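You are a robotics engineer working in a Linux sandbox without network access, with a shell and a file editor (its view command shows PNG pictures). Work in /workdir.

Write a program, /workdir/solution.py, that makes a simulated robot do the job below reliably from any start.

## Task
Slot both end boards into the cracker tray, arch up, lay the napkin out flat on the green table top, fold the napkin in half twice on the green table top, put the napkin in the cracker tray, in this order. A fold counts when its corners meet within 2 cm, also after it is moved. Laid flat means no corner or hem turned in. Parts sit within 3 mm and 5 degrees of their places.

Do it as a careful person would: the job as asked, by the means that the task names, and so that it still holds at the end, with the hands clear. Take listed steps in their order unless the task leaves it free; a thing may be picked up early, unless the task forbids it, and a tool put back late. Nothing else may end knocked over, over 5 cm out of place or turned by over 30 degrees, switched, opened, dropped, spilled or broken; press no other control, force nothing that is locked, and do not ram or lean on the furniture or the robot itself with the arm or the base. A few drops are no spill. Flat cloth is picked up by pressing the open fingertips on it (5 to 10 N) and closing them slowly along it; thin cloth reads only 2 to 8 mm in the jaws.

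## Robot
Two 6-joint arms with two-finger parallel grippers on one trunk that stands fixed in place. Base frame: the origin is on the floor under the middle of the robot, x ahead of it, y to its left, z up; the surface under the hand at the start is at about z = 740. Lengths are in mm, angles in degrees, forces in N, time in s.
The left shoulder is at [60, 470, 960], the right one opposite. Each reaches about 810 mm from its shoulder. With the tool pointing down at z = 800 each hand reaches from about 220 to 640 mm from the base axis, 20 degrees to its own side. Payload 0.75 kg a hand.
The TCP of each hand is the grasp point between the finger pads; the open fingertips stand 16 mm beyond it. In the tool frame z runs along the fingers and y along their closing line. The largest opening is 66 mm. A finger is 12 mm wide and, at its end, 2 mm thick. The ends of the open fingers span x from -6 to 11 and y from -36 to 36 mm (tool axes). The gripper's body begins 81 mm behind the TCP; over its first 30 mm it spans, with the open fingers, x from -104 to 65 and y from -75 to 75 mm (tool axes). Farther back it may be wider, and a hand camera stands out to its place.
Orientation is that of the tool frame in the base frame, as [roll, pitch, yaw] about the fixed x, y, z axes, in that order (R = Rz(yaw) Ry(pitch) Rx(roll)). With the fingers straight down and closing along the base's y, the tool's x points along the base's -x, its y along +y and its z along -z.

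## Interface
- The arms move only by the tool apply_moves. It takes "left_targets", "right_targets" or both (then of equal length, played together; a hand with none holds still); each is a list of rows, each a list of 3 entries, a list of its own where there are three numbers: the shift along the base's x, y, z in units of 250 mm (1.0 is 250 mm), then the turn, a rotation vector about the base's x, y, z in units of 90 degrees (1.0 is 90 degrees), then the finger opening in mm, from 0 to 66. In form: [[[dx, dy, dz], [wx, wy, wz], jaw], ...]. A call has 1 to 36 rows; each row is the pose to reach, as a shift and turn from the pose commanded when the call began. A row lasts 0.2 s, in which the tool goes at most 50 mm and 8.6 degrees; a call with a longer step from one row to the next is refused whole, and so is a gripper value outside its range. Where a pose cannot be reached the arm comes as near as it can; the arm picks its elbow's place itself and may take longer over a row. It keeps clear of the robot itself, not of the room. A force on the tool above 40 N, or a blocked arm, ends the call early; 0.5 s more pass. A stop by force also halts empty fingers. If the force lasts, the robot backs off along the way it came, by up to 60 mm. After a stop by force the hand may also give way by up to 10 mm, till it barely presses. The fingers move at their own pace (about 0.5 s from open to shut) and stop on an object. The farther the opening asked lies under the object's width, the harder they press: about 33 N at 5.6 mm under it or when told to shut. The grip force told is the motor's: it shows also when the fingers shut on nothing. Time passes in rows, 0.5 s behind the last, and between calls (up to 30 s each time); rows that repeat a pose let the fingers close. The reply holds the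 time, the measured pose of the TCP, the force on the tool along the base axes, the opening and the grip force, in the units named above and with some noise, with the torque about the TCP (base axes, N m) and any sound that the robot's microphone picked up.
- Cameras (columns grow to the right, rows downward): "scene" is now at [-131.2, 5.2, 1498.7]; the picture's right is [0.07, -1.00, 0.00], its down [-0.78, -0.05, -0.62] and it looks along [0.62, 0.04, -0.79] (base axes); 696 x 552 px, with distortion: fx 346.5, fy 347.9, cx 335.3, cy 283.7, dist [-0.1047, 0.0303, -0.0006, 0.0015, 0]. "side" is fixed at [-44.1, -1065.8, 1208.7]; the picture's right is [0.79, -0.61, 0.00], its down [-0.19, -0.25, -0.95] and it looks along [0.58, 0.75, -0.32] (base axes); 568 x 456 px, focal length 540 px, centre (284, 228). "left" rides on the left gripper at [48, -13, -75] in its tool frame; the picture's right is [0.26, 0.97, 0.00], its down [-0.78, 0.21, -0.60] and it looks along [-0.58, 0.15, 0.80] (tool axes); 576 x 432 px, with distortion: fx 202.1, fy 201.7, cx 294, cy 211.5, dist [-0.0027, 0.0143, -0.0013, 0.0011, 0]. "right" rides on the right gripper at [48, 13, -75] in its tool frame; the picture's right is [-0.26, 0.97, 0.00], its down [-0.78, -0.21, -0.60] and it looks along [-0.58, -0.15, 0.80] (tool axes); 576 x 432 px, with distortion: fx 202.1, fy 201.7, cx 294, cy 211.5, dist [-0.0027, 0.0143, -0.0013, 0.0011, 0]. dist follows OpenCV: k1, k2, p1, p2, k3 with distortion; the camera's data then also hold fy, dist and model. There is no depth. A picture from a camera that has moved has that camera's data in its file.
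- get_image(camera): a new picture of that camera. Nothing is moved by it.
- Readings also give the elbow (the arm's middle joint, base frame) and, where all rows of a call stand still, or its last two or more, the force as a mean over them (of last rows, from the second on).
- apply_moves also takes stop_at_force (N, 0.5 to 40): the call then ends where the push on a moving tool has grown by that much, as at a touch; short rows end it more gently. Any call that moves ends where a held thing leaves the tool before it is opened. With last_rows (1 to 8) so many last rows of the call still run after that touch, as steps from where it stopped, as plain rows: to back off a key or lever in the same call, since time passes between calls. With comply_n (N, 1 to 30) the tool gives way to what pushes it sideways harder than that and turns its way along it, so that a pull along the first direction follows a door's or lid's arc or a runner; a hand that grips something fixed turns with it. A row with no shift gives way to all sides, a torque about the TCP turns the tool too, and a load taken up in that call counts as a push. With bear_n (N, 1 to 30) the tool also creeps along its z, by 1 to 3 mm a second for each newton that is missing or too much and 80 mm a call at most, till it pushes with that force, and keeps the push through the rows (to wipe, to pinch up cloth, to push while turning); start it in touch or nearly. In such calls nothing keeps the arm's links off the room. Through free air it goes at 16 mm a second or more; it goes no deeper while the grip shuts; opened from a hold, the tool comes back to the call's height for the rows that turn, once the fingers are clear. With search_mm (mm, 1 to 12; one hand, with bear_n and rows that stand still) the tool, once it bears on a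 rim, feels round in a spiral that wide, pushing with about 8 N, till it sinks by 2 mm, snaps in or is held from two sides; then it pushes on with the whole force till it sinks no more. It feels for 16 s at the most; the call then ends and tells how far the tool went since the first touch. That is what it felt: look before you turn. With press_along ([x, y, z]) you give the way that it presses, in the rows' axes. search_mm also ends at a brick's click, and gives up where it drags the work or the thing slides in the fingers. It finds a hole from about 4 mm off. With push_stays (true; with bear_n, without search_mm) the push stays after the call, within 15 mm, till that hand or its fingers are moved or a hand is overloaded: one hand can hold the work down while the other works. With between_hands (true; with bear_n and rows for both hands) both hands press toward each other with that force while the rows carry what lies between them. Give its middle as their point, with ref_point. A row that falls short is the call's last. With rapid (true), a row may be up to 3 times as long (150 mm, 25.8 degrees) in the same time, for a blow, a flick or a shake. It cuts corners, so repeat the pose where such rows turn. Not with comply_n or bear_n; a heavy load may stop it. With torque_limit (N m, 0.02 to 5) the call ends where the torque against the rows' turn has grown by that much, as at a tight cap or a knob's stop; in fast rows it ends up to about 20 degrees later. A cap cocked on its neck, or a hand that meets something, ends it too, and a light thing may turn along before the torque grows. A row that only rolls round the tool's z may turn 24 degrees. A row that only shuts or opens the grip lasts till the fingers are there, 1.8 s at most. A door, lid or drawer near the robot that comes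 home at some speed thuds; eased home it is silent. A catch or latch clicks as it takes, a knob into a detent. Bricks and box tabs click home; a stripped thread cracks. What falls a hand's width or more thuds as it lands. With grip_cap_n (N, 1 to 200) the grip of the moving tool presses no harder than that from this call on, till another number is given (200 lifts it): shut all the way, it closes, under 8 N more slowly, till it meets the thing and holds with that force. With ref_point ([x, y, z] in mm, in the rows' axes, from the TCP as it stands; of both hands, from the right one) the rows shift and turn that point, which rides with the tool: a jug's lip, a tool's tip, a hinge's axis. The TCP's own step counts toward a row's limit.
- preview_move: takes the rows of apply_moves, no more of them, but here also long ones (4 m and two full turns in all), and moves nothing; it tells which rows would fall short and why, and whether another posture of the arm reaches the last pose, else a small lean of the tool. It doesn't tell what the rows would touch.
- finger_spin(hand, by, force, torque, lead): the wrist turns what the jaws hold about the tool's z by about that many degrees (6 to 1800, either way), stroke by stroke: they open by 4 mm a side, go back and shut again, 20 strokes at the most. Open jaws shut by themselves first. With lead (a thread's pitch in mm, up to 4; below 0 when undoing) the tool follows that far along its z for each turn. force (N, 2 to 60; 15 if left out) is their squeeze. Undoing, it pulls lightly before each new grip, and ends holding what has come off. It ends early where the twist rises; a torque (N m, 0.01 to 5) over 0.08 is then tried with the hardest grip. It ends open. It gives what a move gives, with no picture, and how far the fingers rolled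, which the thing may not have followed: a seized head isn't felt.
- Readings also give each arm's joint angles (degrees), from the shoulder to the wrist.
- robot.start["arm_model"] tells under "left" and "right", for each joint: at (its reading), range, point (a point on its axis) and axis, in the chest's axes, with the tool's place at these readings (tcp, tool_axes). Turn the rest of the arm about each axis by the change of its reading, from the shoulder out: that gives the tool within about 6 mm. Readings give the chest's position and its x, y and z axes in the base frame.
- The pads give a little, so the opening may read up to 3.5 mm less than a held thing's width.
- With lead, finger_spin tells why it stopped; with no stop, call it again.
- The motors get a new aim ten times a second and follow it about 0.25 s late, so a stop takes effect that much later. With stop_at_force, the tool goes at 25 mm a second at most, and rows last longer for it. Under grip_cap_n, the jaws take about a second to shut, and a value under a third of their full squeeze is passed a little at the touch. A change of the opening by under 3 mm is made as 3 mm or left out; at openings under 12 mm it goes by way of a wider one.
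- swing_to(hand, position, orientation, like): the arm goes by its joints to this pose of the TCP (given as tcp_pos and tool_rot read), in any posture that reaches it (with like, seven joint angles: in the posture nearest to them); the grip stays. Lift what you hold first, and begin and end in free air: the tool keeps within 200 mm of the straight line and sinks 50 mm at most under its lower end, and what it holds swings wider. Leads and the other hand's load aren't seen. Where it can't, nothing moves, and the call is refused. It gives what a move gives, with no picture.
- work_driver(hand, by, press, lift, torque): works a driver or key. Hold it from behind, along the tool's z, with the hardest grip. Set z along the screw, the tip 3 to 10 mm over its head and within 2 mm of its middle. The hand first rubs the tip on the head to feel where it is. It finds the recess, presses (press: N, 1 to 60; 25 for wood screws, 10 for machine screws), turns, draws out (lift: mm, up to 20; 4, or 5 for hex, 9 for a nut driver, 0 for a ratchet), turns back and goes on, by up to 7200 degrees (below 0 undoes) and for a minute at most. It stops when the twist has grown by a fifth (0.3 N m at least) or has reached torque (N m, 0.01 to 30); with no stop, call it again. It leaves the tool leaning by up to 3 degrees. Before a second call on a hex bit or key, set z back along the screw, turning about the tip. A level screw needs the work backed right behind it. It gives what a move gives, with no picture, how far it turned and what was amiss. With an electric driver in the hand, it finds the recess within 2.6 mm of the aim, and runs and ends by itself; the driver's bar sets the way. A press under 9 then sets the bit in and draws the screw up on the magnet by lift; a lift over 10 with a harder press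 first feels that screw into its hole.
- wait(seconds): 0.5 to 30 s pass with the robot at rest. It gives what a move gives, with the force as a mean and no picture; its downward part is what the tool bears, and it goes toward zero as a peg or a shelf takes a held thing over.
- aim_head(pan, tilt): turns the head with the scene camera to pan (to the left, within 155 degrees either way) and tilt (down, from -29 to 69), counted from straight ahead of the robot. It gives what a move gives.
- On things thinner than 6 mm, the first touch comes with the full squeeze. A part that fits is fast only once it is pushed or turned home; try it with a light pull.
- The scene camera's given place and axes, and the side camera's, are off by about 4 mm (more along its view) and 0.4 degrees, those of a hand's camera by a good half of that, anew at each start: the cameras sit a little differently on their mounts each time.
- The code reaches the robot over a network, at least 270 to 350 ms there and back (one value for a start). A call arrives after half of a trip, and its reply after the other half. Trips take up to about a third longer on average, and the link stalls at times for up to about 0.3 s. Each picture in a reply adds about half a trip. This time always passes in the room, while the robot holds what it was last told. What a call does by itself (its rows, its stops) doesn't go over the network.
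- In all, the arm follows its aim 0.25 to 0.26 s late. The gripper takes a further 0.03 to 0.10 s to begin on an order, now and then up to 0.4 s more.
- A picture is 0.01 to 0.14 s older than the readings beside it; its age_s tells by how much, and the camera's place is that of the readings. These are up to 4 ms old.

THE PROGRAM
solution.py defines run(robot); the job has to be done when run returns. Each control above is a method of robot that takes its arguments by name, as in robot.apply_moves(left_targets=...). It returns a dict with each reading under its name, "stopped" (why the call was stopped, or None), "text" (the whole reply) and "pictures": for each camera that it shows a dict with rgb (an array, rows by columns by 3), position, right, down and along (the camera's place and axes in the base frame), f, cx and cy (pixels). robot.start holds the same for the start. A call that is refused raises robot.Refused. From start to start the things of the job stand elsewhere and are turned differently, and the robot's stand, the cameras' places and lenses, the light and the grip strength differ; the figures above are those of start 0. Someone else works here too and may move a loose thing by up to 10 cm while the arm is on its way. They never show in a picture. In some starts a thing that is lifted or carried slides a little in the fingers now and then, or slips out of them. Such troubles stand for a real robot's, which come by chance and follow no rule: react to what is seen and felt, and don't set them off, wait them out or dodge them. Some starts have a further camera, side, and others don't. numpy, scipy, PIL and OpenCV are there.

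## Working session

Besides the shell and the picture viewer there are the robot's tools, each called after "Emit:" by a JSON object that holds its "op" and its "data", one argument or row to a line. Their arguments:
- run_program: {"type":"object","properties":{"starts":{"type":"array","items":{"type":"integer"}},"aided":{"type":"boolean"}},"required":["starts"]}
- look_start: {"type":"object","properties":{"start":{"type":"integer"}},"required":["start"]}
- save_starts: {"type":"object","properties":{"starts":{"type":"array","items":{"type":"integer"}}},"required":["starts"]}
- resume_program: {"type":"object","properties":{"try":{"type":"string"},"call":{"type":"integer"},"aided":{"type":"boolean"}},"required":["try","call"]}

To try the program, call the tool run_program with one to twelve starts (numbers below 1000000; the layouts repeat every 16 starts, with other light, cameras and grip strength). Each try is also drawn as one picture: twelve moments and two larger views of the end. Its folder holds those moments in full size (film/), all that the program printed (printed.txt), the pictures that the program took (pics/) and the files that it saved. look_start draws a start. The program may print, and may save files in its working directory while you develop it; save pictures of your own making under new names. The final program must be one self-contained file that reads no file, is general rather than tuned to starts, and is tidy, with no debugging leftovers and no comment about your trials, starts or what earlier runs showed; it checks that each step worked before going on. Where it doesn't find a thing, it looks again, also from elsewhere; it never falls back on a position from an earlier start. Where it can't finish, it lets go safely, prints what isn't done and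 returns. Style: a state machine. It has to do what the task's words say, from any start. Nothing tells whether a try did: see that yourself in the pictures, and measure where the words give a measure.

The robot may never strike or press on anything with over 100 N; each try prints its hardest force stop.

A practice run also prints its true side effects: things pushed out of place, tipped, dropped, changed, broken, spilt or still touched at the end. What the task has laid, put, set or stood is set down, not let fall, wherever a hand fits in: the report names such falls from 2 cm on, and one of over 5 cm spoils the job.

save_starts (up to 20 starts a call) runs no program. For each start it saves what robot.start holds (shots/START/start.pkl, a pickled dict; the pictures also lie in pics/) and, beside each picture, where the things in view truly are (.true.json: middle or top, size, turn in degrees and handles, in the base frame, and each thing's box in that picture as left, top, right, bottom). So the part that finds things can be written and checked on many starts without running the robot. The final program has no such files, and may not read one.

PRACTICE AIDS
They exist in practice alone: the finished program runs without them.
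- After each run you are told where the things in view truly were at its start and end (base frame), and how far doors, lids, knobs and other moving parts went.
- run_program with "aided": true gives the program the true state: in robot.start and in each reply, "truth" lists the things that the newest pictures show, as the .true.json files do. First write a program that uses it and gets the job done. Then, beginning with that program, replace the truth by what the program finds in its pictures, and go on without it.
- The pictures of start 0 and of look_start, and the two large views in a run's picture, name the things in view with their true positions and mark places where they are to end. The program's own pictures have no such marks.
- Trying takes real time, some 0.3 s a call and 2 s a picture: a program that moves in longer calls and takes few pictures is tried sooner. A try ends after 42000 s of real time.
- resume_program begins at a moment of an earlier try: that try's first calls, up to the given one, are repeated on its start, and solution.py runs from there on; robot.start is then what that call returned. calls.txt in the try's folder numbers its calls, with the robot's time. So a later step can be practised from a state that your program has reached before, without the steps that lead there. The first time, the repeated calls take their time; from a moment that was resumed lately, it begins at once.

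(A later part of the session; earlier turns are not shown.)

```bash
cd /workdir; cat src/a_geom.py src/c_robot.py
```

```text
"""Assembles the cracker tray, lays the napkin flat, folds it twice and puts it in the tray."""
import itertools
import math

import cv2
import numpy as np
from scipy import ndimage, optimize, spatial
from scipy.spatial.transform import Rotation

# ---------------------------------------------------------------- geometry (mm, degrees)

TABLE_Z = 740.0
UP = np.array([0.0, 0.0, 1.0])


def unit(v):
    v = np.asarray(v, float)
    return v / max(np.linalg.norm(v), 1e-9)


def heading(angle):
    """Level unit vector at this angle from the base's x."""
    return np.array([math.cos(math.radians(angle)), math.sin(math.radians(angle)), 0.0])


def bearing(v):
    return math.degrees(math.atan2(v[1], v[0]))


def wrap(angle, period=360.0):
    return (angle + period / 2) % period - period / 2


def turn(vector):
    """Rotation matrix of a rotation vector."""
    return cv2.Rodrigues(np.radians(np.asarray(vector, float)))[0]


def turn_vector(matrix):
    return Rotation.from_matrix(matrix).as_rotvec(degrees=True)


def rot_x(angle):
    c, s = math.cos(math.radians(angle)), math.sin(math.radians(angle))
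    return np.array([[1, 0, 0], [0, c, -s], [0, s, c]])


def rot_y(angle):
    c, s = math.cos(math.radians(angle)), math.sin(math.radians(angle))
    return np.array([[c, 0, s], [0, 1, 0], [-s, 0, c]])


def rot_z(angle):
    c, s = math.cos(math.radians(angle)), math.sin(math.radians(angle))
    return np.array([[c, -s, 0], [s, c, 0], [0, 0, 1]])


def pose(position=(0, 0, 0), rotation=None):
    out = np.eye(4)
    out[:3, 3] = position
    if rotation is not None:
        out[:3, :3] = rotation
    return out


def inverse(T):
    return pose(-T[:3, :3].T @ T[:3, 3], T[:3, :3].T)


def apply(T, points):
    return np.asarray(points, float) @ T[:3, :3].T + T[:3, 3]


def shifted(T, shift):
    return pose(T[:3, 3] + shift, T[:3, :3])


def blend(A, B, part):
    """The pose this part of the way from A to B."""
    swing = turn_vector(B[:3, :3] @ A[:3, :3].T)
    return pose(A[:3, 3] + part * (B[:3, 3] - A[:3, 3]), turn(part * swing) @ A[:3, :3])


def apart(A, B):
    """Distance and angle between two poses."""
    return np.linalg.norm(A[:3, 3] - B[:3, 3]), np.linalg.norm(turn_vector(A[:3, :3] @ B[:3, :3].T))


def yaw_of(T):
    return bearing(T[:3, 0])


# ---------------------------------------------------------------- arm kinematics

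SHOULDER = {"left": np.array([60.0, 470.0, 960.0]), "right": np.array([60.0, -470.0, 960.0])}
UPPER_ARM = np.array([60.0, 0.0, 300.0])
FOREARM, WRIST_TO_TCP, TIP = 300.0, 199.7, 16.0
JOINT_LOW = np.array([-175.0, -104.0, 14.0, -175.0, -105.0, -175.0])
JOINT_HIGH = np.array([175.0, 70.0, 178.0, 175.0, 126.0, 175.0])


def forward(hand, q):
    upper = rot_z(q[0]) @ rot_y(q[1])
    fore = upper @ rot_y(q[2])
    tool = fore @ rot_z(q[3]) @ rot_y(q[4]) @ rot_z(q[5])
    return pose(SHOULDER[hand] + upper @ UPPER_ARM + FOREARM * fore[:, 2] + WRIST_TO_TCP * tool[:, 2], tool)


def joints_for(hand, T):
    """Joint angles (elbow up, wrist unflipped) for a tool pose, or None beyond the arm's length."""
    wrist = T[:3, 3] - WRIST_TO_TCP * T[:3, 2] - SHOULDER[hand]
    upper, crank = np.linalg.norm(UPPER_ARM), math.degrees(math.atan2(UPPER_ARM[0], UPPER_ARM[2]))
    cosine = (wrist @ wrist - upper ** 2 - FOREARM ** 2) / (2 * upper * FOREARM)
    if abs(cosine) > 1:
        return None
    bend = math.acos(cosine)
    rise = math.atan2(math.hypot(wrist[0], wrist[1]), wrist[2]) - math.atan2(
        FOREARM * math.sin(bend), upper + FOREARM * cosine)
    q = [bearing(wrist), math.degrees(rise) - crank, math.degrees(bend) + crank]
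    M = (rot_z(q[0]) @ rot_y(q[1] + q[2])).T @ T[:3, :3]
    return np.array(q + [bearing(M[:, 2]), math.degrees(math.acos(np.clip(M[2, 2], -1, 1))),
                         bearing([-M[2, 0], M[2, 1]])])


# ---------------------------------------------------------------- the robot

class Setback(Exception):
    """A step did not work out; the state machine looks again and decides what to do."""


JOINT_AXES = (2, 1, 1, 2, 1, 2)
JOINT_GIVE = np.array([0.046, 0.016, 0.021, 0.0, 0.0, 0.0])
PAD_X = 4.2
CAMERA_AT = np.array([48.0, 0.0, -75.0])
BLADE = np.vstack([box([-1.0, 9.4], [0.0, 0.8], [TIP]),
                   [[-17.2, 4.4, -30], [22.5, 4.4, -30], [-13.0, 20.0, -30], [17.4, 23.5, -30]]])
FINGER_COVER = [np.vstack([box([-1, 10], [0, 2], [TIP]), box([-25], [6, 12], [-54]),
                           box([22], [4, 24], [-32]), box([24], [4, 30], [-62])]),
                np.vstack([box([-25, 22], [6, 58], [-70, -40]), box([31], [8, 44], [-70, -46])])]
HAND_COVER = [box([-35, 65], [-78, 78], [-125, -68]), box([-110, 40], [-35, 35], [-215, -100])]


def command_for(q, side):
    """What the soft joints must be told so as to stand at q, on this side (-1 to 1) of their dead bands."""
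    upper = rot_y(q[1])
    fore = upper @ rot_y(q[2])
    levers = np.array([upper[0] @ UPPER_ARM, FOREARM * fore[0, 2],
                       WRIST_TO_TCP * (fore @ rot_z(q[3]) @ rot_y(q[4]))[0, 2]]) / FOREARM
    shoulder, elbow = levers @ [1.0, 0.7, 0.3], levers @ [0.0, 1.0, 0.45]
    return q - [0, shoulder, 0.68 * elbow, 0, 0, 0] + side * [0.25, 0.18 + 0.43 * abs(shoulder), 0.5, 0.15, 0.22, 0.2]


def finger_parts(parts, gap):
    return [(part + [0, gap / 2, 0]) * [1, side, 1] for side in (1, -1) for part in parts]


def tool_pose(point, yaw, lean=0.0, toward=None):
    """The tool with its x toward the bearing yaw and its fingers leaning toward another (or the same) bearing."""
    toward = yaw if toward is None else toward
    return pose(point, turn(-heading(toward + 90) * lean) @ rot_z(yaw + 180) @ rot_y(180))


def tool_yaw(T):
    """The yaw that tool_pose was given for this pose."""
    axis = np.cross(T[:3, 2], -UP)
    return yaw_of(turn(unit(axis) * math.degrees(math.acos(np.clip(-T[2, 2], -1, 1)))) @ T[:3, :3])


def viewing_pose(target, eye, yaw, slant=0.0):
    """The tool with its camera at eye and the target this many degrees off the fingers' line, toward the tool's -x."""
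    start = tool_pose((0, 0, 0), yaw, -slant, yaw + 180)[:3, :3]
    have, want = start @ rot_y(-slant)[:, 2], unit(np.asarray(target) - eye)
    rotation = turn(unit(np.cross(have, want)) * math.degrees(math.acos(np.clip(have @ want, -1, 1)))) @ start
    return pose(eye - rotation @ CAMERA_AT, rotation)


def camera_pose(picture):
    u, _, v = np.linalg.svd(np.column_stack([picture["right"], picture["down"], picture["along"]]))
    return pose(picture["position"], u @ v)


class Arm:
    """One arm: its readings, and what is known about the errors in them."""

    def __init__(self, name, reply):
        self.name, self.jaw = name, 66.0
        self.offsets, self.mount = np.zeros(6), np.eye(4)
        self.side, self.floor, self.pressing = np.zeros(6), 0.0, False
        self.read(reply)

    def read(self, reply):
        rotation = Rotation.from_euler("xyz", reply[self.name + "_tool_rot"], degrees=True).as_matrix()
        self.reading = pose(reply[self.name + "_tcp_pos"], rotation)
        self.gap, self.force = reply[self.name + "_finger_gap"], np.array(reply[self.name + "_force"], float)
        told = np.delete(reply[self.name + "_joint angles"], 2) * ([-1, 1, 1, -1, 1, -1] if self.name == "left" else 1)
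        exact = joints_for(self.name, self.reading)
        self.q = exact if exact is not None and np.abs(exact - told).max() < 1.5 else told

    @property
    def pose(self):
        return forward(self.name, self.q + self.offsets)

    @property
    def tip(self):
        return apply(self.pose, [PAD_X, 0, TIP])

    def joints(self, T):
        q = joints_for(self.name, T)
        if q is None:
            raise Setback(f"a pose is out of the {self.name} arm's reach")
        return q - self.offsets

    def commanded(self):
        """The pose that the arm has been told, which lies inside the table while it bears on that."""
        if not self.pressing:
            return forward(self.name, command_for(self.q, self.side))
        levers = np.array([forward(self.name, self.q + step)[:3, 3] - self.reading[:3, 3] for step in np.eye(6)])
        return forward(self.name, command_for(self.q, np.zeros(6)) - JOINT_GIVE * (levers @ self.force))

    def lead(self, rows):
        """The poses to command for rows of (joint angles, opening), each joint led through its dead band."""
        last, commands = self.q, []
        for q, jaw in rows:
            push = np.clip(np.abs(q - last) / 0.08 - 0.5, 0, 1)
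            self.side, last = self.side + push * (np.sign(q - last) - self.side), np.where(push > 0, q, last)
            commands.append((forward(self.name, command_for(q, self.side)), jaw))
        return commands

    def slack(self, T):
        """Degrees left to the nearest joint's end or the wrist's straight posture; below 0 out of reach."""
        q = joints_for(self.name, T)
        if q is None:
            return -90.0
        q = q - self.offsets
        return min(np.min(q - JOINT_LOW), np.min(JOINT_HIGH - q), q[4] - 8.0)

    def follows(self, path):
        """Whether no joint has to swing round between these poses."""
        return np.abs(np.diff([self.joints(T) for T in path], axis=0)).max(initial=0) < 75

    def nearest(self, T):
        """This pose, leaning outward as much as it takes to bring it within reach."""
        axis = -heading(bearing(T[:3, 3] - SHOULDER[self.name]) + 90)
        leaning = (pose(T[:3, 3], turn(axis * lean) @ T[:3, :3]) for lean in (0, 4, 8, -8, 14, -14, 22, 32))
        return next((P for P in leaning if self.slack(P) > 1), T)

    def route(self, A, B):
        """Poses from A to B that turn about the vertical, the way that the wrist allows."""
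        a, b = self.joints(A), self.joints(B)
        likely = (b - a) @ [1, 0, 0, -0.5, 0, -1]
        swing, poses = likely + wrap(tool_yaw(B) - tool_yaw(A) - likely), [A]
        for part in (0.2, 0.4, 0.6, 0.8):
            T = blend(A @ pose(rotation=A[:3, :3].T @ rot_z(part * swing) @ A[:3, :3]),
                      B @ pose(rotation=B[:3, :3].T @ rot_z((part - 1) * swing) @ B[:3, :3]), part)
            inward, plain = heading(bearing(SHOULDER[self.name] - T[:3, 3])), a + part * (b - a)
            nearer = (shifted(T, inward * step) for step in (0, 15, 30, 60, 90))
            poses.append(next((P for P in nearer if self.slack(P) > 1 and np.abs(self.joints(P) - plain).max() < 60),
                              forward(self.name, plain + self.offsets)))
        return poses + [B]

    def covers(self):
        """Convex hulls round the arm's links, in the base frame."""
        q = self.q + self.offsets
        upper = pose(SHOULDER[self.name], rot_z(q[0]) @ rot_y(q[1]))
        fore = upper @ pose(UPPER_ARM, rot_y(q[2]))
        return ([apply(upper, box([-35, 35], [-55, 55], [-60, 330])),
                 apply(fore, box([-35, 35], [-50, 50], [-90, 130])), apply(fore, box([-38, 38], [-35, 35], [130, 330]))]
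                + [apply(self.pose, part) for part in HAND_COVER + finger_parts(FINGER_COVER, self.gap)])


class Rig:
    """Moves the arms to true poses and takes pictures with calibrated cameras."""

    def __init__(self, robot):
        self.robot = robot
        self.left, self.right = Arm("left", robot.start), Arm("right", robot.start)
        self.head_error, self.head_doubt = np.eye(4), (5.0, 0.4)

    def call(self, control, **arguments):
        try:
            reply = getattr(self.robot, control)(**arguments)
        except self.robot.Refused as refusal:
            raise Setback(f"{control} was refused: {refusal}") from None
        if "left_tcp_pos" in reply:
            self.left.read(reply)
            self.right.read(reply)
        return reply

    def look(self, arm=None, shift=1.0, twist=0.4):
        """A picture from an arm's camera, or from the scene camera."""
        name = "scene" if arm is None else arm.name
        picture = self.call("get_image", camera=name)["pictures"][name]
        if arm is None:
            shot = Shot(picture, Frame(camera_pose(picture) @ self.head_error, Play(*self.head_doubt)))
        else:
            hand = Frame(arm.pose, Play(shift, twist))
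            shot = Shot(picture, Frame(inverse(arm.reading) @ camera_pose(picture) @ arm.mount, parent=hand))
            shot.hand = hand
            for part in finger_parts(FINGER_COVER, arm.gap):
                shot.hide(apply(arm.pose, part), 3)
        for other in (self.left, self.right):
            for part in other.covers() if other is not arm else ():
                shot.hide(part, 2)
        shot.trim_hidden()
        return shot

    def play(self, tracks, **options):
        """Runs rows (joint angles, opening) per arm, with long steps parted and in as many calls as it takes."""
        pressing, commands = "bear_n" in options, {}
        for arm in tracks:
            arm.pressing &= not pressing
            commands[arm], arm.pressing = [(arm.commanded(), arm.jaw)], pressing
        for rows in zip(*[arm.lead(rows) for arm, rows in tracks.items()]):
            count = math.ceil(max(np.max(np.divide(apart(done[-1][0], T), [48.0, 8.3]), initial=0.1)
                                  for done, (T, _) in zip(commands.values(), rows)))
            for done, (T, jaw) in zip(commands.values(), rows):
                done += [(blend(done[-1][0], T, (k + 1) / count), jaw) for k in range(count)]
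        for first in range(0, max(map(len, commands.values())) - 1, 36):
            parts = {arm: rows[first:first + 37] for arm, rows in commands.items()}
            reply = self.call("apply_moves", **options, **{arm.name + "_targets": [
                [((T[:3, 3] - start[:3, 3]) / 250).tolist(), (turn_vector(T[:3, :3] @ start[:3, :3].T) / 90).tolist(), float(jaw)]
                for T, jaw in rows] for arm, ((start, _), *rows) in parts.items()})
            for arm, rows in parts.items():
                arm.jaw = rows[-1][1]
            if reply["stopped"] or any(apart(arm.reading, rows[-1][0])[0] > 70 for arm, rows in parts.items()):
                break
        return reply

    def move(self, paths, jaw=None, speed=170.0, hold=0, by_joints=False, **options):
        """Moves arms together along paths of true poses, at this many mm a second at most."""
        paths = {arm: [arm.pose] + (path if isinstance(path, list) else [path]) for arm, path in paths.items()}
        tracks = {arm: [] for arm in paths}
        for leg in range(1, len(next(iter(paths.values())))):
            curves = {arm: self.curve(arm, *path[leg - 1:leg + 1], by_joints) for arm, path in paths.items()}
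            count = max(self.row_count(arm, curve, speed) for arm, curve in curves.items())
            for arm, curve in curves.items():
                opening = arm.jaw if jaw is None else jaw.get(arm, arm.jaw) if isinstance(jaw, dict) else jaw
                tracks[arm] += [(curve((k + 1) / count), opening) for k in range(count)]
        return self.play({arm: rows + rows[-1:] * hold for arm, rows in tracks.items()}, **options)

    @staticmethod
    def curve(arm, A, B, by_joints):
        if by_joints:
            a, b = arm.joints(A), arm.joints(B)
            return lambda part: a + part * (b - a)
        return lambda part: arm.joints(blend(A, B, part))

    @staticmethod
    def row_count(arm, curve, speed):
        poses = [forward(arm.name, curve(part)) for part in np.linspace(0, 1, 7)]
        length, angle = 6 * np.max([apart(a, b) for a, b in zip(poses, poses[1:])], axis=0)
        return max(math.ceil(length / min(speed * 0.2, 36.0)), math.ceil(angle / 6.2), 1)

    def settle(self, goals, within=1.5, tries=2):
        """Corrects the arms until they stand this close to their goals."""
        for _ in range(tries):
            off = {arm: T for arm, T in goals.items() if np.dot(apart(arm.pose, T), [1.0, 1.5]) > within}
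            if off:
                self.move(off, speed=80)

    def travel(self, goals, jaw=None, height=900.0):
        """Takes arms to poses by way of a safe height."""
        paths = {}
        for arm, goal in goals.items():
            paths[arm] = arm.route(*(self.raised(arm, T, height) for T in (arm.pose, goal))) + [goal]
        reply = self.move(paths, jaw, by_joints=True)
        for arm, goal in goals.items():
            if reply["stopped"] or apart(arm.pose, goal)[0] > 30:
                raise Setback(f"the {arm.name} arm did not arrive")

    def park(self, *arms):
        """Takes the hands up and aside, out of the scene camera's view of the table."""
        goals = {arm: tool_pose([270, 480 if arm is self.left else -520, 1080], 180) for arm in arms}
        goals = {arm: T for arm, T in goals.items() if apart(arm.pose, T)[0] > 30}
        try:
            if goals:
                self.travel(goals)
        except Setback:
            for arm in goals:
                away = unit((arm.pose[:3, 3] - (self.right if arm is self.left else self.left).pose[:3, 3]) * [0.3, 1, 0])
                self.move({arm: [arm.nearest(shifted(arm.pose, away * step + UP * step / 3)) for step in (45, 90)]})
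            for arm, T in goals.items():
                self.travel({arm: T})

    @staticmethod
    def raised(arm, T, height):
        for part in (1.0, 0.75, 0.5, 0.25):
            higher = shifted(T, UP * part * max(height - T[2, 3], 0))
            if arm.slack(higher) > 0:
                return higher
        return T

    def grip(self, arms, jaw, **options):
        """Opens or shuts the fingers where the hands stand."""
        return self.play({arm: [(arm.q, jaw)] * 2 for arm in arms}, **options)
```

```bash
cd /workdir; cat src/j_job.py
```

```text
# ---------------------------------------------------------------- the job

STEPS = ("slot both end boards into the tray", "lay the napkin out flat", "fold the napkin twice", "put the napkin in the tray")
GAZES = ((0.0, 52.0), (-12.0, 55.0), (12.0, 49.0))

# Per state: how often it may be entered, and the state that follows a setback in it.
STATES = {
    "orient": (4, "orient"), "fetch_board": (8, "count_boards"), "seat_board": (10, "count_boards"),
    "count_boards": (14, "count_boards"), "spread": (80, "set_down"), "drag": (10, "set_down"), "hang": (22, "set_down"),
    "turn": (24, "set_down"), "shove": (24, "set_down"), "draw_back": (24, "set_down"), "fold": (8, "set_down"),
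    "check_fold": (30, "set_down"), "aim": (14, "set_down"), "stow": (10, "set_down"), "inspect": (10, "inspect"),
    "retrieve": (6, "set_down"), "set_down": (24, "set_down"), "give_up": (2, "give_up")}


class Job:
    """The state machine: each state is a method that returns the name of the next."""

    def __init__(self, robot):
        self.rig = Rig(robot)
        self.arms = self.left, self.right = self.rig.left, self.rig.right
        self.joiner, self.hands = Joiner(self.rig, self.right), Hands(self.rig)
        self.steps_done, self.visits, self.setbacks, self.gaze = 0, dict.fromkeys(STATES, 0), dict.fromkeys(STATES, 0), 0
        self.tray, self.seated, self.slot, self.rack_moved = None, [], None, pose()
        self.table, self.cloth, self.home, self.goal, self.rest = None, None, None, None, None
        self.leading, self.smoothing, self.open_corner, self.aims = np.zeros(3), [], None, 0

    def run(self):
        state = "orient"
        while state != "done":
            state = self.step(state)
        print("Not done: " + "; ".join(STEPS[self.steps_done:]) if self.steps_done < len(STEPS) else "The job is done.")

    def step(self, state):
        limit, recovery = STATES[state]
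        self.visits[state] += 1
        if self.visits[state] > limit:
            return "done" if state == "give_up" else "give_up"
        try:
            return getattr(self, state)()
        except Setback as setback:
            print(f"{state}: {setback}")
            self.setbacks[state] += 1
            return recovery

    # ------------------------------------------------------------ looking

    @property
    def tray_pose(self):
        return self.tray[0].frame.world

    def search(self, find, name):
        """What find makes of a scene picture; as long as that is None, the head looks from another direction."""
        for _ in GAZES:
            found = find(self.rig.look())
            if found is not None:
                return found
            self.gaze = (self.gaze + 1) % len(GAZES)
            self.rig.call("aim_head", pan=GAZES[self.gaze][0], tilt=GAZES[self.gaze][1])
        raise Setback(f"{name} is not to be seen")

    def track_tray(self, shot):
        """Brings the tray's place up to date; returns the picture if that shows it."""
        if self.tray is not None:
            tray = tray_bodies(self.tray_pose, self.seated)
            if best_fit([shot], [tray], outline=(5, 3), edge=(2, 1.5))[1] > 0.55:
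                self.tray = tray
                return shot
        T = find_tray(shot, self.seated)
        if T is None:
            return None
        self.tray = tray_bodies(T, self.seated)
        return shot

    def view_napkin(self):
        """Looks at the table with the hands out of the way; the cloth is None if the napkin is all in the tray."""
        def find(shot):
            table = self.track_tray(shot) and Table(shot, self.tray_pose)
            return table if table and (table.cloth is not None or table.stowed is not None or table.draped) else None

        self.rig.park(*self.arms)
        self.table = self.search(find, "the napkin")
        self.cloth = None if self.table.cloth is None else Cloth(self.table)
        self.home = free_middle(self.table)
        return self.table, self.cloth

    def orient(self):
        """Finds the tray, and calibrates both arms and all cameras on it."""
        rig, left, right = self.rig, self.left, self.right
        rig.park(left, right)
        rig.call("aim_head", pan=GAZES[self.gaze][0], tilt=GAZES[self.gaze][1])
        self.search(self.track_tray, "the tray")
        tray = self.tray_pose
        middle, views = tray[:3, 3] + UP * 20, []
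        for group in ([(right, middle + [-80, -40, 350], 180, 8), (left, [380, 330, 1000], 90, 52)],
                      [(right, middle + [-60, 230, 260], 90, 48)],
                      [(right, middle + [40, -120, 280], 90, 0), (left, [450, 150, 1000], 45, 50)],
                      [(right, middle + [-100, -200, 300], 230, 45), (left, [330, 20, 1000], 100, 45)]):
            rig.travel({arm: arm.nearest(viewing_pose(middle, np.array(eye), yaw, slant)) for arm, eye, yaw, slant in group})
            for arm, *_ in group:
                shot = rig.look(arm, 15, 5)
                mount = measure_mount(shot, arm)
                if fit([shot], [Body(TRAY, Frame(tray))], outline=(40, 30, 20, 10, 5)).min() > 0.5:
                    views.append((arm, arm.q.copy(), shot, mount))
        rig.park(left, right)
        self.tray = tray_bodies(calibrate(rig, rig.look(), views, tray), ())
        return "fetch_board"

    # ------------------------------------------------------------ the boards

    def fetch_board(self):
        """Takes the nearest board out of the rack."""
        def find(shot):
            rack = self.track_tray(shot) and find_rack(shot, [-1, 1][len(self.seated):], self.tray)
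            return rack and (rack, Table(shot, self.tray_pose))

        self.rig.park(self.right)
        rack, table = self.search(find, "the rack")
        self.slot = max({-1, 1} - set(self.seated), key=lambda side: apart(self.tray_pose @ slot_pose(side), rack[0].frame.world)[0])
        rack = self.joiner.take(rack, *plan_fetch(self.right, rack, self.tray, self.slot), self.tray)
        move, T = plan_pull(self.right, rack, self.joiner.grip, self.tray, table, self.rack_moved)
        if not np.allclose(move, pose()):
            self.joiner.pull(T)
            self.rack_moved = self.rack_moved @ move
        self.joiner.lift()
        return "seat_board"

    def seat_board(self):
        """Slots the board in the hand into the tray."""
        ways = ways_to_seat(self.right, self.right.pose, self.joiner.grip, self.tray, self.slot)
        if not ways:
            raise Setback("the slot is out of reach")
        tray = self.joiner.seat(self.tray, ways[0][1], self.seated)
        self.seated.append(self.slot)
        self.tray = tray_bodies(tray[0].frame.world, self.seated)
        return self.after_boards()

    def count_boards(self):
        """After a setback: goes on with a board that is still in the fingers, or else looks which slots are filled."""
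        if self.joiner.grip is not None and self.joiner.holds():
            self.joiner.lift()
            self.search(self.track_tray, "the tray")
            return "seat_board"
        self.joiner.back_off()
        self.rig.park(self.right)
        self.seated = seated_boards(self.search(self.track_tray, "the tray"), self.tray_pose)
        self.tray = tray_bodies(self.tray_pose, self.seated)
        return self.after_boards()

    def after_boards(self):
        if len(self.seated) < 2:
            return "fetch_board"
        self.steps_done = 1
        return "spread"

    # ------------------------------------------------------------ laying the napkin flat

    def spread(self):
        """Looks at the napkin and decides how to get it flat."""
        table, cloth = self.view_napkin()
        self.steps_done, self.open_corner, self.goal = 1, None, self.home
        if cloth is None or (table.stowed is not None or table.draped) and cloth.share < 0.3:
            return "retrieve"
        if cloth.flaws < 1 and cloth.outline[:, 0].min() > table.near + 4:
            self.steps_done = 2
            return "fold"
        if cloth.nearly_open and len(self.smoothing) < 9:
            if cloth.worst_hem(self.leading) != NEAR_HEM and self.smoothing[-1:] != ["turn"]:
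                return "turn"
            if self.smoothing[-2:] != ["shove", "shove"]:
                return "shove"
        return "drag" if np.linalg.norm(cloth.middle - self.home) > 130 else "hang"

    def drag(self):
        """Slides the napkin over the table by its foremost part, which also loosens a heap."""
        strokes = plan_drag(self.table, self.cloth, self.arms, self.goal)
        if strokes is None:
            raise Setback("the napkin is out of reach")
        self.hands.draw(strokes)
        self.leading = np.zeros(3)
        return "spread"

    def hang(self):
        """Lifts the napkin by the ends of its most hem-like edge, stretches it and lays it out."""
        margin = CORNER_INSET + 5 * self.setbacks["hang"] % 15
        plan = plan_hang(self.table, self.cloth, self.arms, self.home, self.leading, margin)
        if plan is None:
            self.goal = self.home + [0, 160, 0]
            return "drag"
        poses, way = plan
        self.smoothing = []
        self.hands.take(poses)
        paths = plan_lift(self.table, self.pair(), self.home)
        if paths is None:
            raise Setback("the napkin cannot be lifted")
        self.hands.follow(paths, speed=130, hold=2)
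        self.hands.stretch(self.left, self.right)
        lay, paths = plan_opening(self.table, self.pair(), self.home, way)
        self.hands.lay_out(paths, lay.travel)
        self.leading = lay.travel
        return "spread"

    def pair(self):
        return Pair({arm: arm.pose for arm in self.arms})

    def turn(self):
        """Gives the napkin a quarter turn on the table, to bring its worst hem toward the robot."""
        self.smoothing.append("turn")
        rest = resting_place(self.table, self.arms, self.home)
        for way in {RIGHT_HEM: [-1], FAR_HEM: [-1, 1], LEFT_HEM: [1]}[self.cloth.worst_hem(self.leading)]:
            strokes = plan_quarter_turn(self.table, self.cloth, self.arms, rest, way)
            if strokes:
                self.hands.draw(strokes)
                self.leading = rot_z(90 * way) @ self.leading
                return "spread"
        return "hang"

    def shove(self):
        """Pushes the napkin over the table's near edge, where a hem that is turned in drops open."""
        self.smoothing.append("shove")
        self.rest = resting_place(self.table, self.arms, self.home)
        strokes = plan_shove(self.table, self.cloth, self.arms, self.rest)
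        if strokes is None:
            return "hang"
        self.hands.draw(strokes)
        return "draw_back"

    def draw_back(self):
        """Draws the napkin back onto the table by its far corners, which pulls it smooth."""
        table, cloth = self.view_napkin()
        strokes = cloth and plan_draw_back(table, cloth, self.arms, self.rest)
        if not strokes:
            return "spread" if cloth is None else "drag"
        self.hands.draw(strokes)
        return "spread"

    # ------------------------------------------------------------ folding and stowing

    def fold(self):
        """Lifts the napkin by its middle line and lays it down doubled; then swings one end of the crease onto the other."""
        left, right = self.arms
        plan = plan_fold(self.table, self.arms, self.cloth.corners, self.tray_pose)
        if plan is None or self.setbacks["fold"] % 3 == 2:
            self.setbacks["fold"] += plan is not None
            return "hang" if self.smoothing[-2:] == ["shove", "shove"] else "shove"
        poses, lay, paths = plan
        self.hands.take(poses)
        self.hands.lay_fold(paths)
        other_end = right.tip
        self.hands.release([right], 14 * lay.travel)
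        self.rig.park(right)
        swing = swing_path(self.table, left, left.pose, other_end, lay.travel)
        if swing is None:
            raise Setback("the second fold is out of reach")
        self.hands.follow(swing, 0, -3, speed=100)
        self.hands.follow(swing, -3, None, speed=100)
        self.hands.release([left], 14 * lay.travel)
        self.open_corner, self.aims = -unit(lay.travel + lay.across), 0
        return "check_fold"

    def check_fold(self):
        """Looks whether the napkin is a neat quarter, and whether the corner where its four corners lie points to the tray."""
        _, cloth = self.view_napkin()
        if cloth is None or not cloth.folded:
            print("The napkin does not lie neatly folded; laying it out again.")
            return "spread"
        self.steps_done = 3
        corner, self.open_corner = cloth.corner_toward(self.open_corner)
        ready = (Haul(self.tray_pose, cloth.middle).direction @ self.open_corner > math.cos(math.radians(22))
                 and tray_distance(self.tray_pose, corner) > 22)
        return "stow" if ready or self.aims >= 3 else "aim"

    def aim(self):
        """Turns the folded napkin so that its open corner points to the tray."""
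        self.aims += 1
        plan = plan_twist(self.table, self.arms, self.cloth, self.open_corner, self.tray_pose)
        if plan is None:
            raise Setback("the folded napkin is out of reach")
        self.hands.twist(*plan)
        self.open_corner = rot_z(tool_yaw(plan[2]) - tool_yaw(plan[1])) @ self.open_corner
        return "check_fold"

    def stow(self):
        """Takes the folded napkin by all four corners at once and draws it over the rim into the tray."""
        arm, middle = self.right, self.cloth.middle
        corner, outward = self.cloth.corner_toward(self.open_corner)
        poses = plan_bite(self.table, self.arms, corner, outward, Haul(self.tray_pose, middle))
        if poses is None:
            self.open_corner = None if self.aims >= 3 else self.open_corner
            return "aim" if self.aims < 3 else "hang"
        self.hands.bite(poses, self.left, arm, corner, outward)
        self.track_tray(self.rig.look())
        path = Haul(self.tray_pose, middle).path(arm, arm.pose)
        if path is None:
            raise Setback("the tray is out of reach with the napkin")
        self.open_corner = None
        self.hands.follow({arm: path}, speed=90)
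        self.hands.release([arm])
        return "inspect"

    def inspect(self):
        """Looks whether the napkin lies in the tray."""
        table, cloth = self.view_napkin()
        if table.stowed is None or table.draped or cloth is not None and cloth.share > 0.03:
            print("The napkin is not all in the tray; laying it out again.")
            return "spread"
        self.steps_done = 4
        return "done"

    # ------------------------------------------------------------ recovery

    def retrieve(self):
        """Pinches the napkin where it lies in the tray, to lay it back on the table."""
        depth = depth_in(self.table.stowed & self.table.chart.polygon(apply(self.tray_pose, box([-70, 70], [-70, 70], [0]))))
        point = self.table.chart.place(np.unravel_index(depth.argmax(), depth.shape))
        stances = [stance for along in (0, 45, 90, 135)
                   for stance in self.table.stances(self.right, point, along + 20 * self.visits["retrieve"], level=TRAY_FLOOR)]
        if not stances:
            raise Setback("the napkin is out of reach in the tray")
        self.hands.take({self.right: min(stances, key=lambda stance: stance[0])[1]})
        return "set_down"

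    def set_down(self):
        """Lays what the hands still hold of the napkin on the free table, and frees them."""
        holding = [arm for arm in self.arms if holds_cloth(arm)]
        if holding and (max(arm.tip[2] for arm in holding) > TABLE_Z + 70 or tray_distance(self.tray_pose, holding[0].tip) < 1):
            self.open_corner = None
            self.hands.rise([arm for arm in self.arms if arm not in holding and arm.tip[2] < TABLE_Z + 30])
            self.rig.park(*(arm for arm in self.arms if arm not in holding))
            self.rig.move(plan_setting_down(self.table, holding, self.home), speed=110)
        self.hands.release([arm for arm in self.arms if arm in holding or arm.tip[2] < TABLE_Z + 30])
        return "spread" if self.open_corner is None else "check_fold"

    def give_up(self):
        """Puts down what the hands hold and takes them clear."""
        if self.joiner.grip is not None and self.joiner.holds():
            self.joiner.stand_in(self.tray)
        elif self.table is not None:
            self.set_down()
        self.rig.park(*self.arms)
        return "done"


def run(robot):
    Job(robot).run()
```

```bash
cd /workdir; cat src/d_survey.py
```

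```text
# ---------------------------------------------------------------- the things, and finding them

WALL_TOP, TRAY_FLOOR, SLOT_Y, TRAY_INSIDE = 42.0, 8.0, 116.0, 104.0
BOARD_HALF, BOARD_HEIGHT, RACK_FLOOR, RACK_PITCH = 114.0, 58.0, 6.0, 22.0


def tray_parts():
    parts = [box([-125, 125], [-128, 128], [0, TRAY_FLOOR])]
    for sx in (1, -1):
        parts.append(box([115 * sx, 125 * sx], [-128, 128], [0, WALL_TOP]))
        for sy in (1, -1):
            for back, face, lip in ((128, 121.9, 123.9), (104, 110.1, 108.1)):
                xs = [107 * sx, 116 * sx]
                parts.append(np.vstack([box(xs, [back * sy, face * sy], [1, WALL_TOP - 6]),
                                        box(xs, [back * sy, lip * sy], [WALL_TOP])]))
    return parts


TRAY = Solid(tray_parts())
BOARD = Solid([np.vstack([box([-BOARD_HALF, BOARD_HALF], [-5, 5], [0, 36]),
                          box([-50, 50], [-5, 5], [BOARD_HEIGHT])])], 4.0)
RACK = Solid([box([-60, 60], [-38, 38], [0, RACK_FLOOR])]
             + [box([-60, 60], ys, [0, 18]) for ys in ([-38, -28.3], [-15.7, 15.7], [28.3, 38])])


class Chart:
    """A level grid over the table, with rows along x and columns along y."""

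    def __init__(self, x=(150, 1000), y=(-700, 750), cell=3.0):
        self.origin, self.cell = np.array([x[0], y[0]], float), cell
        self.x, self.y = np.meshgrid(np.arange(*x, cell), np.arange(*y, cell), indexing="ij")

    def pixels(self, shot, z):
        points = np.c_[self.x.ravel(), self.y.ravel(), np.full(self.x.size, z)]
        return shot.pixels(points).reshape(*self.x.shape, 2)

    def place(self, cells, z=TABLE_Z):
        """Base-frame points of (row, column) pairs."""
        cells = np.asarray(cells, float)
        return np.concatenate([self.origin + cells * self.cell, np.full(cells.shape[:-1] + (1,), z)], axis=-1)

    def cells(self, points):
        return (np.asarray(points, float)[..., :2] - self.origin) / self.cell

    def value(self, image, points):
        return ndimage.map_coordinates(np.asarray(image, np.float32), self.cells(points).T, order=1)

    def polygon(self, points):
        """The cells within the convex hull of these points."""
        mask = np.zeros(self.x.shape, np.uint8)
        cv2.fillConvexPoly(mask, cv2.convexHull(np.round(self.cells(points)[:, ::-1] * 16).astype(np.int32)), 1, shift=4)
        return mask > 0


def patches(mask):
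    """The connected parts of a mask, the largest first."""
    labels, count = ndimage.label(mask)
    sizes = np.bincount(labels.ravel(), minlength=count + 1)[1:]
    return [labels == k + 1 for k in np.argsort(-sizes)[:8]]


def green_likeness(shot):
    sunlight = 0.3 * np.clip(shot.yellow, 0, 0.2) + 0.1 * np.clip(shot.light - 1.15, 0, 0.3)
    return (np.clip((0.11 + sunlight - shot.red) / 0.04, 0, 1) * np.clip((shot.light - 0.3) / 0.1, 0, 1)
            * np.clip((shot.yellow + 0.2) / 0.06, 0, 1))


def table_region(shot, chart):
    """The bare green on the chart, and the whole table top that it spans."""
    pixels = chart.pixels(shot, TABLE_Z)
    green = ndimage.binary_opening((shot.sample(green_likeness(shot), pixels) > 0.5) & shot.clear(pixels), iterations=2)
    parts = patches(green)
    if not parts:
        raise Setback("the green table top is not in view")
    green = np.any([p for p in parts if p.sum() > 0.03 * parts[0].sum()], axis=0)
    corners = cv2.boxPoints(cv2.minAreaRect(np.argwhere(green).astype(np.float32)))
    return green, chart.polygon(chart.place(corners))


def on_table(T, shift=15.0, twist=5.0):
    """A frame that is free to slide and turn on the table."""
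    return Frame(pose([T[0, 3], T[1, 3], TABLE_Z], rot_z(yaw_of(T))), Play([shift, shift, 0], [0, 0, twist]))


def best_fit(shots, candidates, others=(), **options):
    """Fits each candidate list of bodies, leaving the cameras as they were; returns the best list and its agreement."""
    cameras, results = [shot.frame for shot in shots], []
    for bodies in candidates:
        for shot, camera in zip(shots, cameras):
            shot.frame = Frame(camera.world, camera.play and Play(camera.play.spread[:3], camera.play.spread[3:]))
        results.append((fit(shots, bodies, others, **options).mean(), bodies))
    for shot, camera in zip(shots, cameras):
        shot.frame = camera
    score, bodies = max(results, key=lambda result: result[0])
    return bodies, score


def rectangles(chart, votes, length, width, yaws):
    """(score, pose) of the best place at each yaw for a rectangle with votes inside it and none round it."""
    found, size = [], math.ceil((math.hypot(length, width) / 2 + 35) / chart.cell)
    for yaw in yaws:
        grid = np.stack(np.mgrid[-size:size + 1, -size:size + 1], axis=-1) * chart.cell @ rot_z(yaw)[:2, :2]
        beyond = (np.abs(grid) - [length / 2, width / 2]).max(axis=-1)
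        stencil = np.where(beyond < 0, 1.0, np.where(beyond < 23, -1.2, 0)).astype(np.float32)
        score = cv2.filter2D(votes.astype(np.float32), -1, stencil, borderType=cv2.BORDER_CONSTANT)
        found.append((score.max(), pose(chart.place(np.unravel_index(score.argmax(), score.shape)), rot_z(yaw))))
    return sorted(found, key=lambda item: -item[0])


def slot_pose(side):
    """A seated board in the tray's axes; side is -1 or 1 along the tray's y."""
    return pose([0, side * SLOT_Y, TRAY_FLOOR])


def tray_bodies(T, seated):
    """The tray near this pose, with boards in these slots."""
    frame = on_table(T)
    return [Body(TRAY, frame)] + [
        Body(BOARD, Frame(slot_pose(side), Play([0.7, 0.7, 0.2], [1, 0.1, 0.1]), frame)) for side in seated]


def find_tray(shot, seated=()):
    """The tray's pose from a picture of the whole table, or None."""
    chart = Chart(cell=5.0)
    table = ndimage.binary_dilation(table_region(shot, chart)[1], iterations=2)
    pixels = chart.pixels(shot, TABLE_Z + 20)
    votes = np.where(shot.clear(pixels), (shot.sample(wood_likeness(shot), pixels) - 0.5) * table, 0)
    T = rectangles(chart, votes, 254, 254, range(0, 90, 5))[0][1]
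    quarters = (0, 90, 180, 270) if len(seated) == 1 else (0, 90)
    candidates = [tray_bodies(T @ pose(rotation=rot_z(quarter)), seated) for quarter in quarters]
    bodies, score = best_fit([shot], candidates, outline=(10, 6, 3), edge=(2, 1.5))
    return bodies[0].frame.world if score > 0.5 else None


def seated_boards(shot, tray):
    """The slots of the tray at this pose in which the picture shows a board."""
    seated = []
    for side in (-1, 1):
        bodies = tray_bodies(tray, [side])
        if best_fit([shot], [bodies[1:]], bodies[:1], edge=(2, 1.5))[1] > 0.6:
            seated.append(side)
    return seated


def rack_bodies(T, sides):
    """The rack near this pose, with a board in these of its slots (-1 and 1 along its y)."""
    frame = on_table(T, 20, 8)
    return [Body(RACK, frame)] + [
        Body(BOARD, Frame(pose([0, side * RACK_PITCH, RACK_FLOOR]), Play([8, 0.7, 0.1], [2, 0.1, 0.3]), frame))
        for side in sides]


def find_rack(shot, sides, tray):
    """The bodies of the rack and its boards (its y points away from the robot) beside the tray's, or None."""
    chart = Chart(cell=4.0)
    pixels = chart.pixels(shot, TABLE_Z + 35)
    table = table_region(shot, chart)[1] & ~chart.polygon(apply(tray[0].frame.world, box([-135, 135], [-140, 140], [0])))
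    votes = np.where(shot.clear(pixels), np.where(table, shot.sample(board_likeness(shot), pixels), 0) - 0.35, 0)
    candidates = []
    for _, T in rectangles(chart, votes, 215, 10 + 40 * len(sides), range(-180, 0, 6))[:2]:
        candidates += [rack_bodies(T @ pose([0, off - RACK_PITCH * np.mean(sides), 0]), sides) for off in (-10, 0, 10)]
    bodies, score = best_fit([shot], candidates, tray, outline=(8, 5, 3), edge=(2, 1.5))
    return bodies if score > 0.45 else None


def measure_mount(shot, arm):
    """Where the hand's camera sits, from the fingers' outline in its picture."""
    camera, hidden = shot.frame, shot.hidden
    shot.frame, shot.hidden = Frame(camera.guess, Play([1.6, 1.6, 3.0])), np.zeros_like(hidden)
    blades = [Body(Solid([part], 2.0, above=-14.0), Frame(pose())) for part in finger_parts([BLADE], arm.gap)]
    score = fit([shot], blades, outline=(14, 8, 4), edge=(2.5, 2), likeness=finger_likeness).mean()
    change, shot.frame, shot.hidden = shot.frame.play.change[:3], camera, hidden
    return change if score > 0.45 else None


def calibrate(rig, scene, views, tray):
    """Finds joint offsets and camera mounts from views of the tray; views are (arm, joint readings, shot, mount)."""
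    joints = {arm: [Play(0, np.eye(3)[axis] * spread) for axis, spread in zip(JOINT_AXES, (1.2, 0.6, 0.6, 3, 2, 3))]
              for arm in (rig.left, rig.right)}
    seen = {arm: [m for a, _, _, m in views if a is arm and m is not None] for arm in joints}
    mounts = {arm: (pose(np.median(seen[arm], axis=0)), Play([0.5, 0.5, 0.8], 0.25)) if seen[arm]
              else (pose(), Play([1.6, 1.6, 3.0], 0.25)) for arm in joints}
    body = Body(TRAY, on_table(tray))
    targets = []
    for arm, q, shot, _ in views:
        targets.append(shot.frame.world)
        links = [pose(SHOULDER[arm.name], rot_z(q[0])), pose((0, 0, 0), rot_y(q[1])), pose(UPPER_ARM, rot_y(q[2])),
                 pose(UP * FOREARM, rot_z(q[3])), pose((0, 0, 0), rot_y(q[4])), pose((0, 0, 0), rot_z(q[5]))]
        frame = None
        for link, play in zip(links, joints[arm]):
            frame = Frame(link, play, frame)
        hand = Frame(pose(UP * WRIST_TO_TCP), Play(0.5, 0.2), frame)
        shot.frame = Frame(shot.frame.guess @ mounts[arm][0], mounts[arm][1], hand)
    scene.frame = Frame(scene.frame.guess, Play([2.5, 2.5, 5.0], 0.3))
    shots = [shot for _, _, shot, _ in views]
    measures = []
    for shot, target in zip(shots, targets):
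        chain, shot.frame = shot.frame, Frame(target)
        measures.append(Edges(shot, body, [body]))
        measures[-1].seek_edge(2)
        shot.frame = chain
    for scale in (30, 8, 2):
        adjust(measures, scale)
    fit([scene], [Body(TRAY, Frame(body.frame.world))], outline=(5, 3), edge=())
    scores = fit([scene] + shots, [body], edge=(2, 1.5))
    if scores.min() < 0.4:
        raise Setback("the views of the tray do not agree")
    for arm in joints:
        arm.offsets = np.array([play.change[3 + axis] for axis, play in zip(JOINT_AXES, joints[arm])])
        arm.mount = mounts[arm][0] @ mounts[arm][1].matrix
    rig.head_error, rig.head_doubt = scene.frame.play.matrix, (1.0, 0.12)
    return body.frame.world
```

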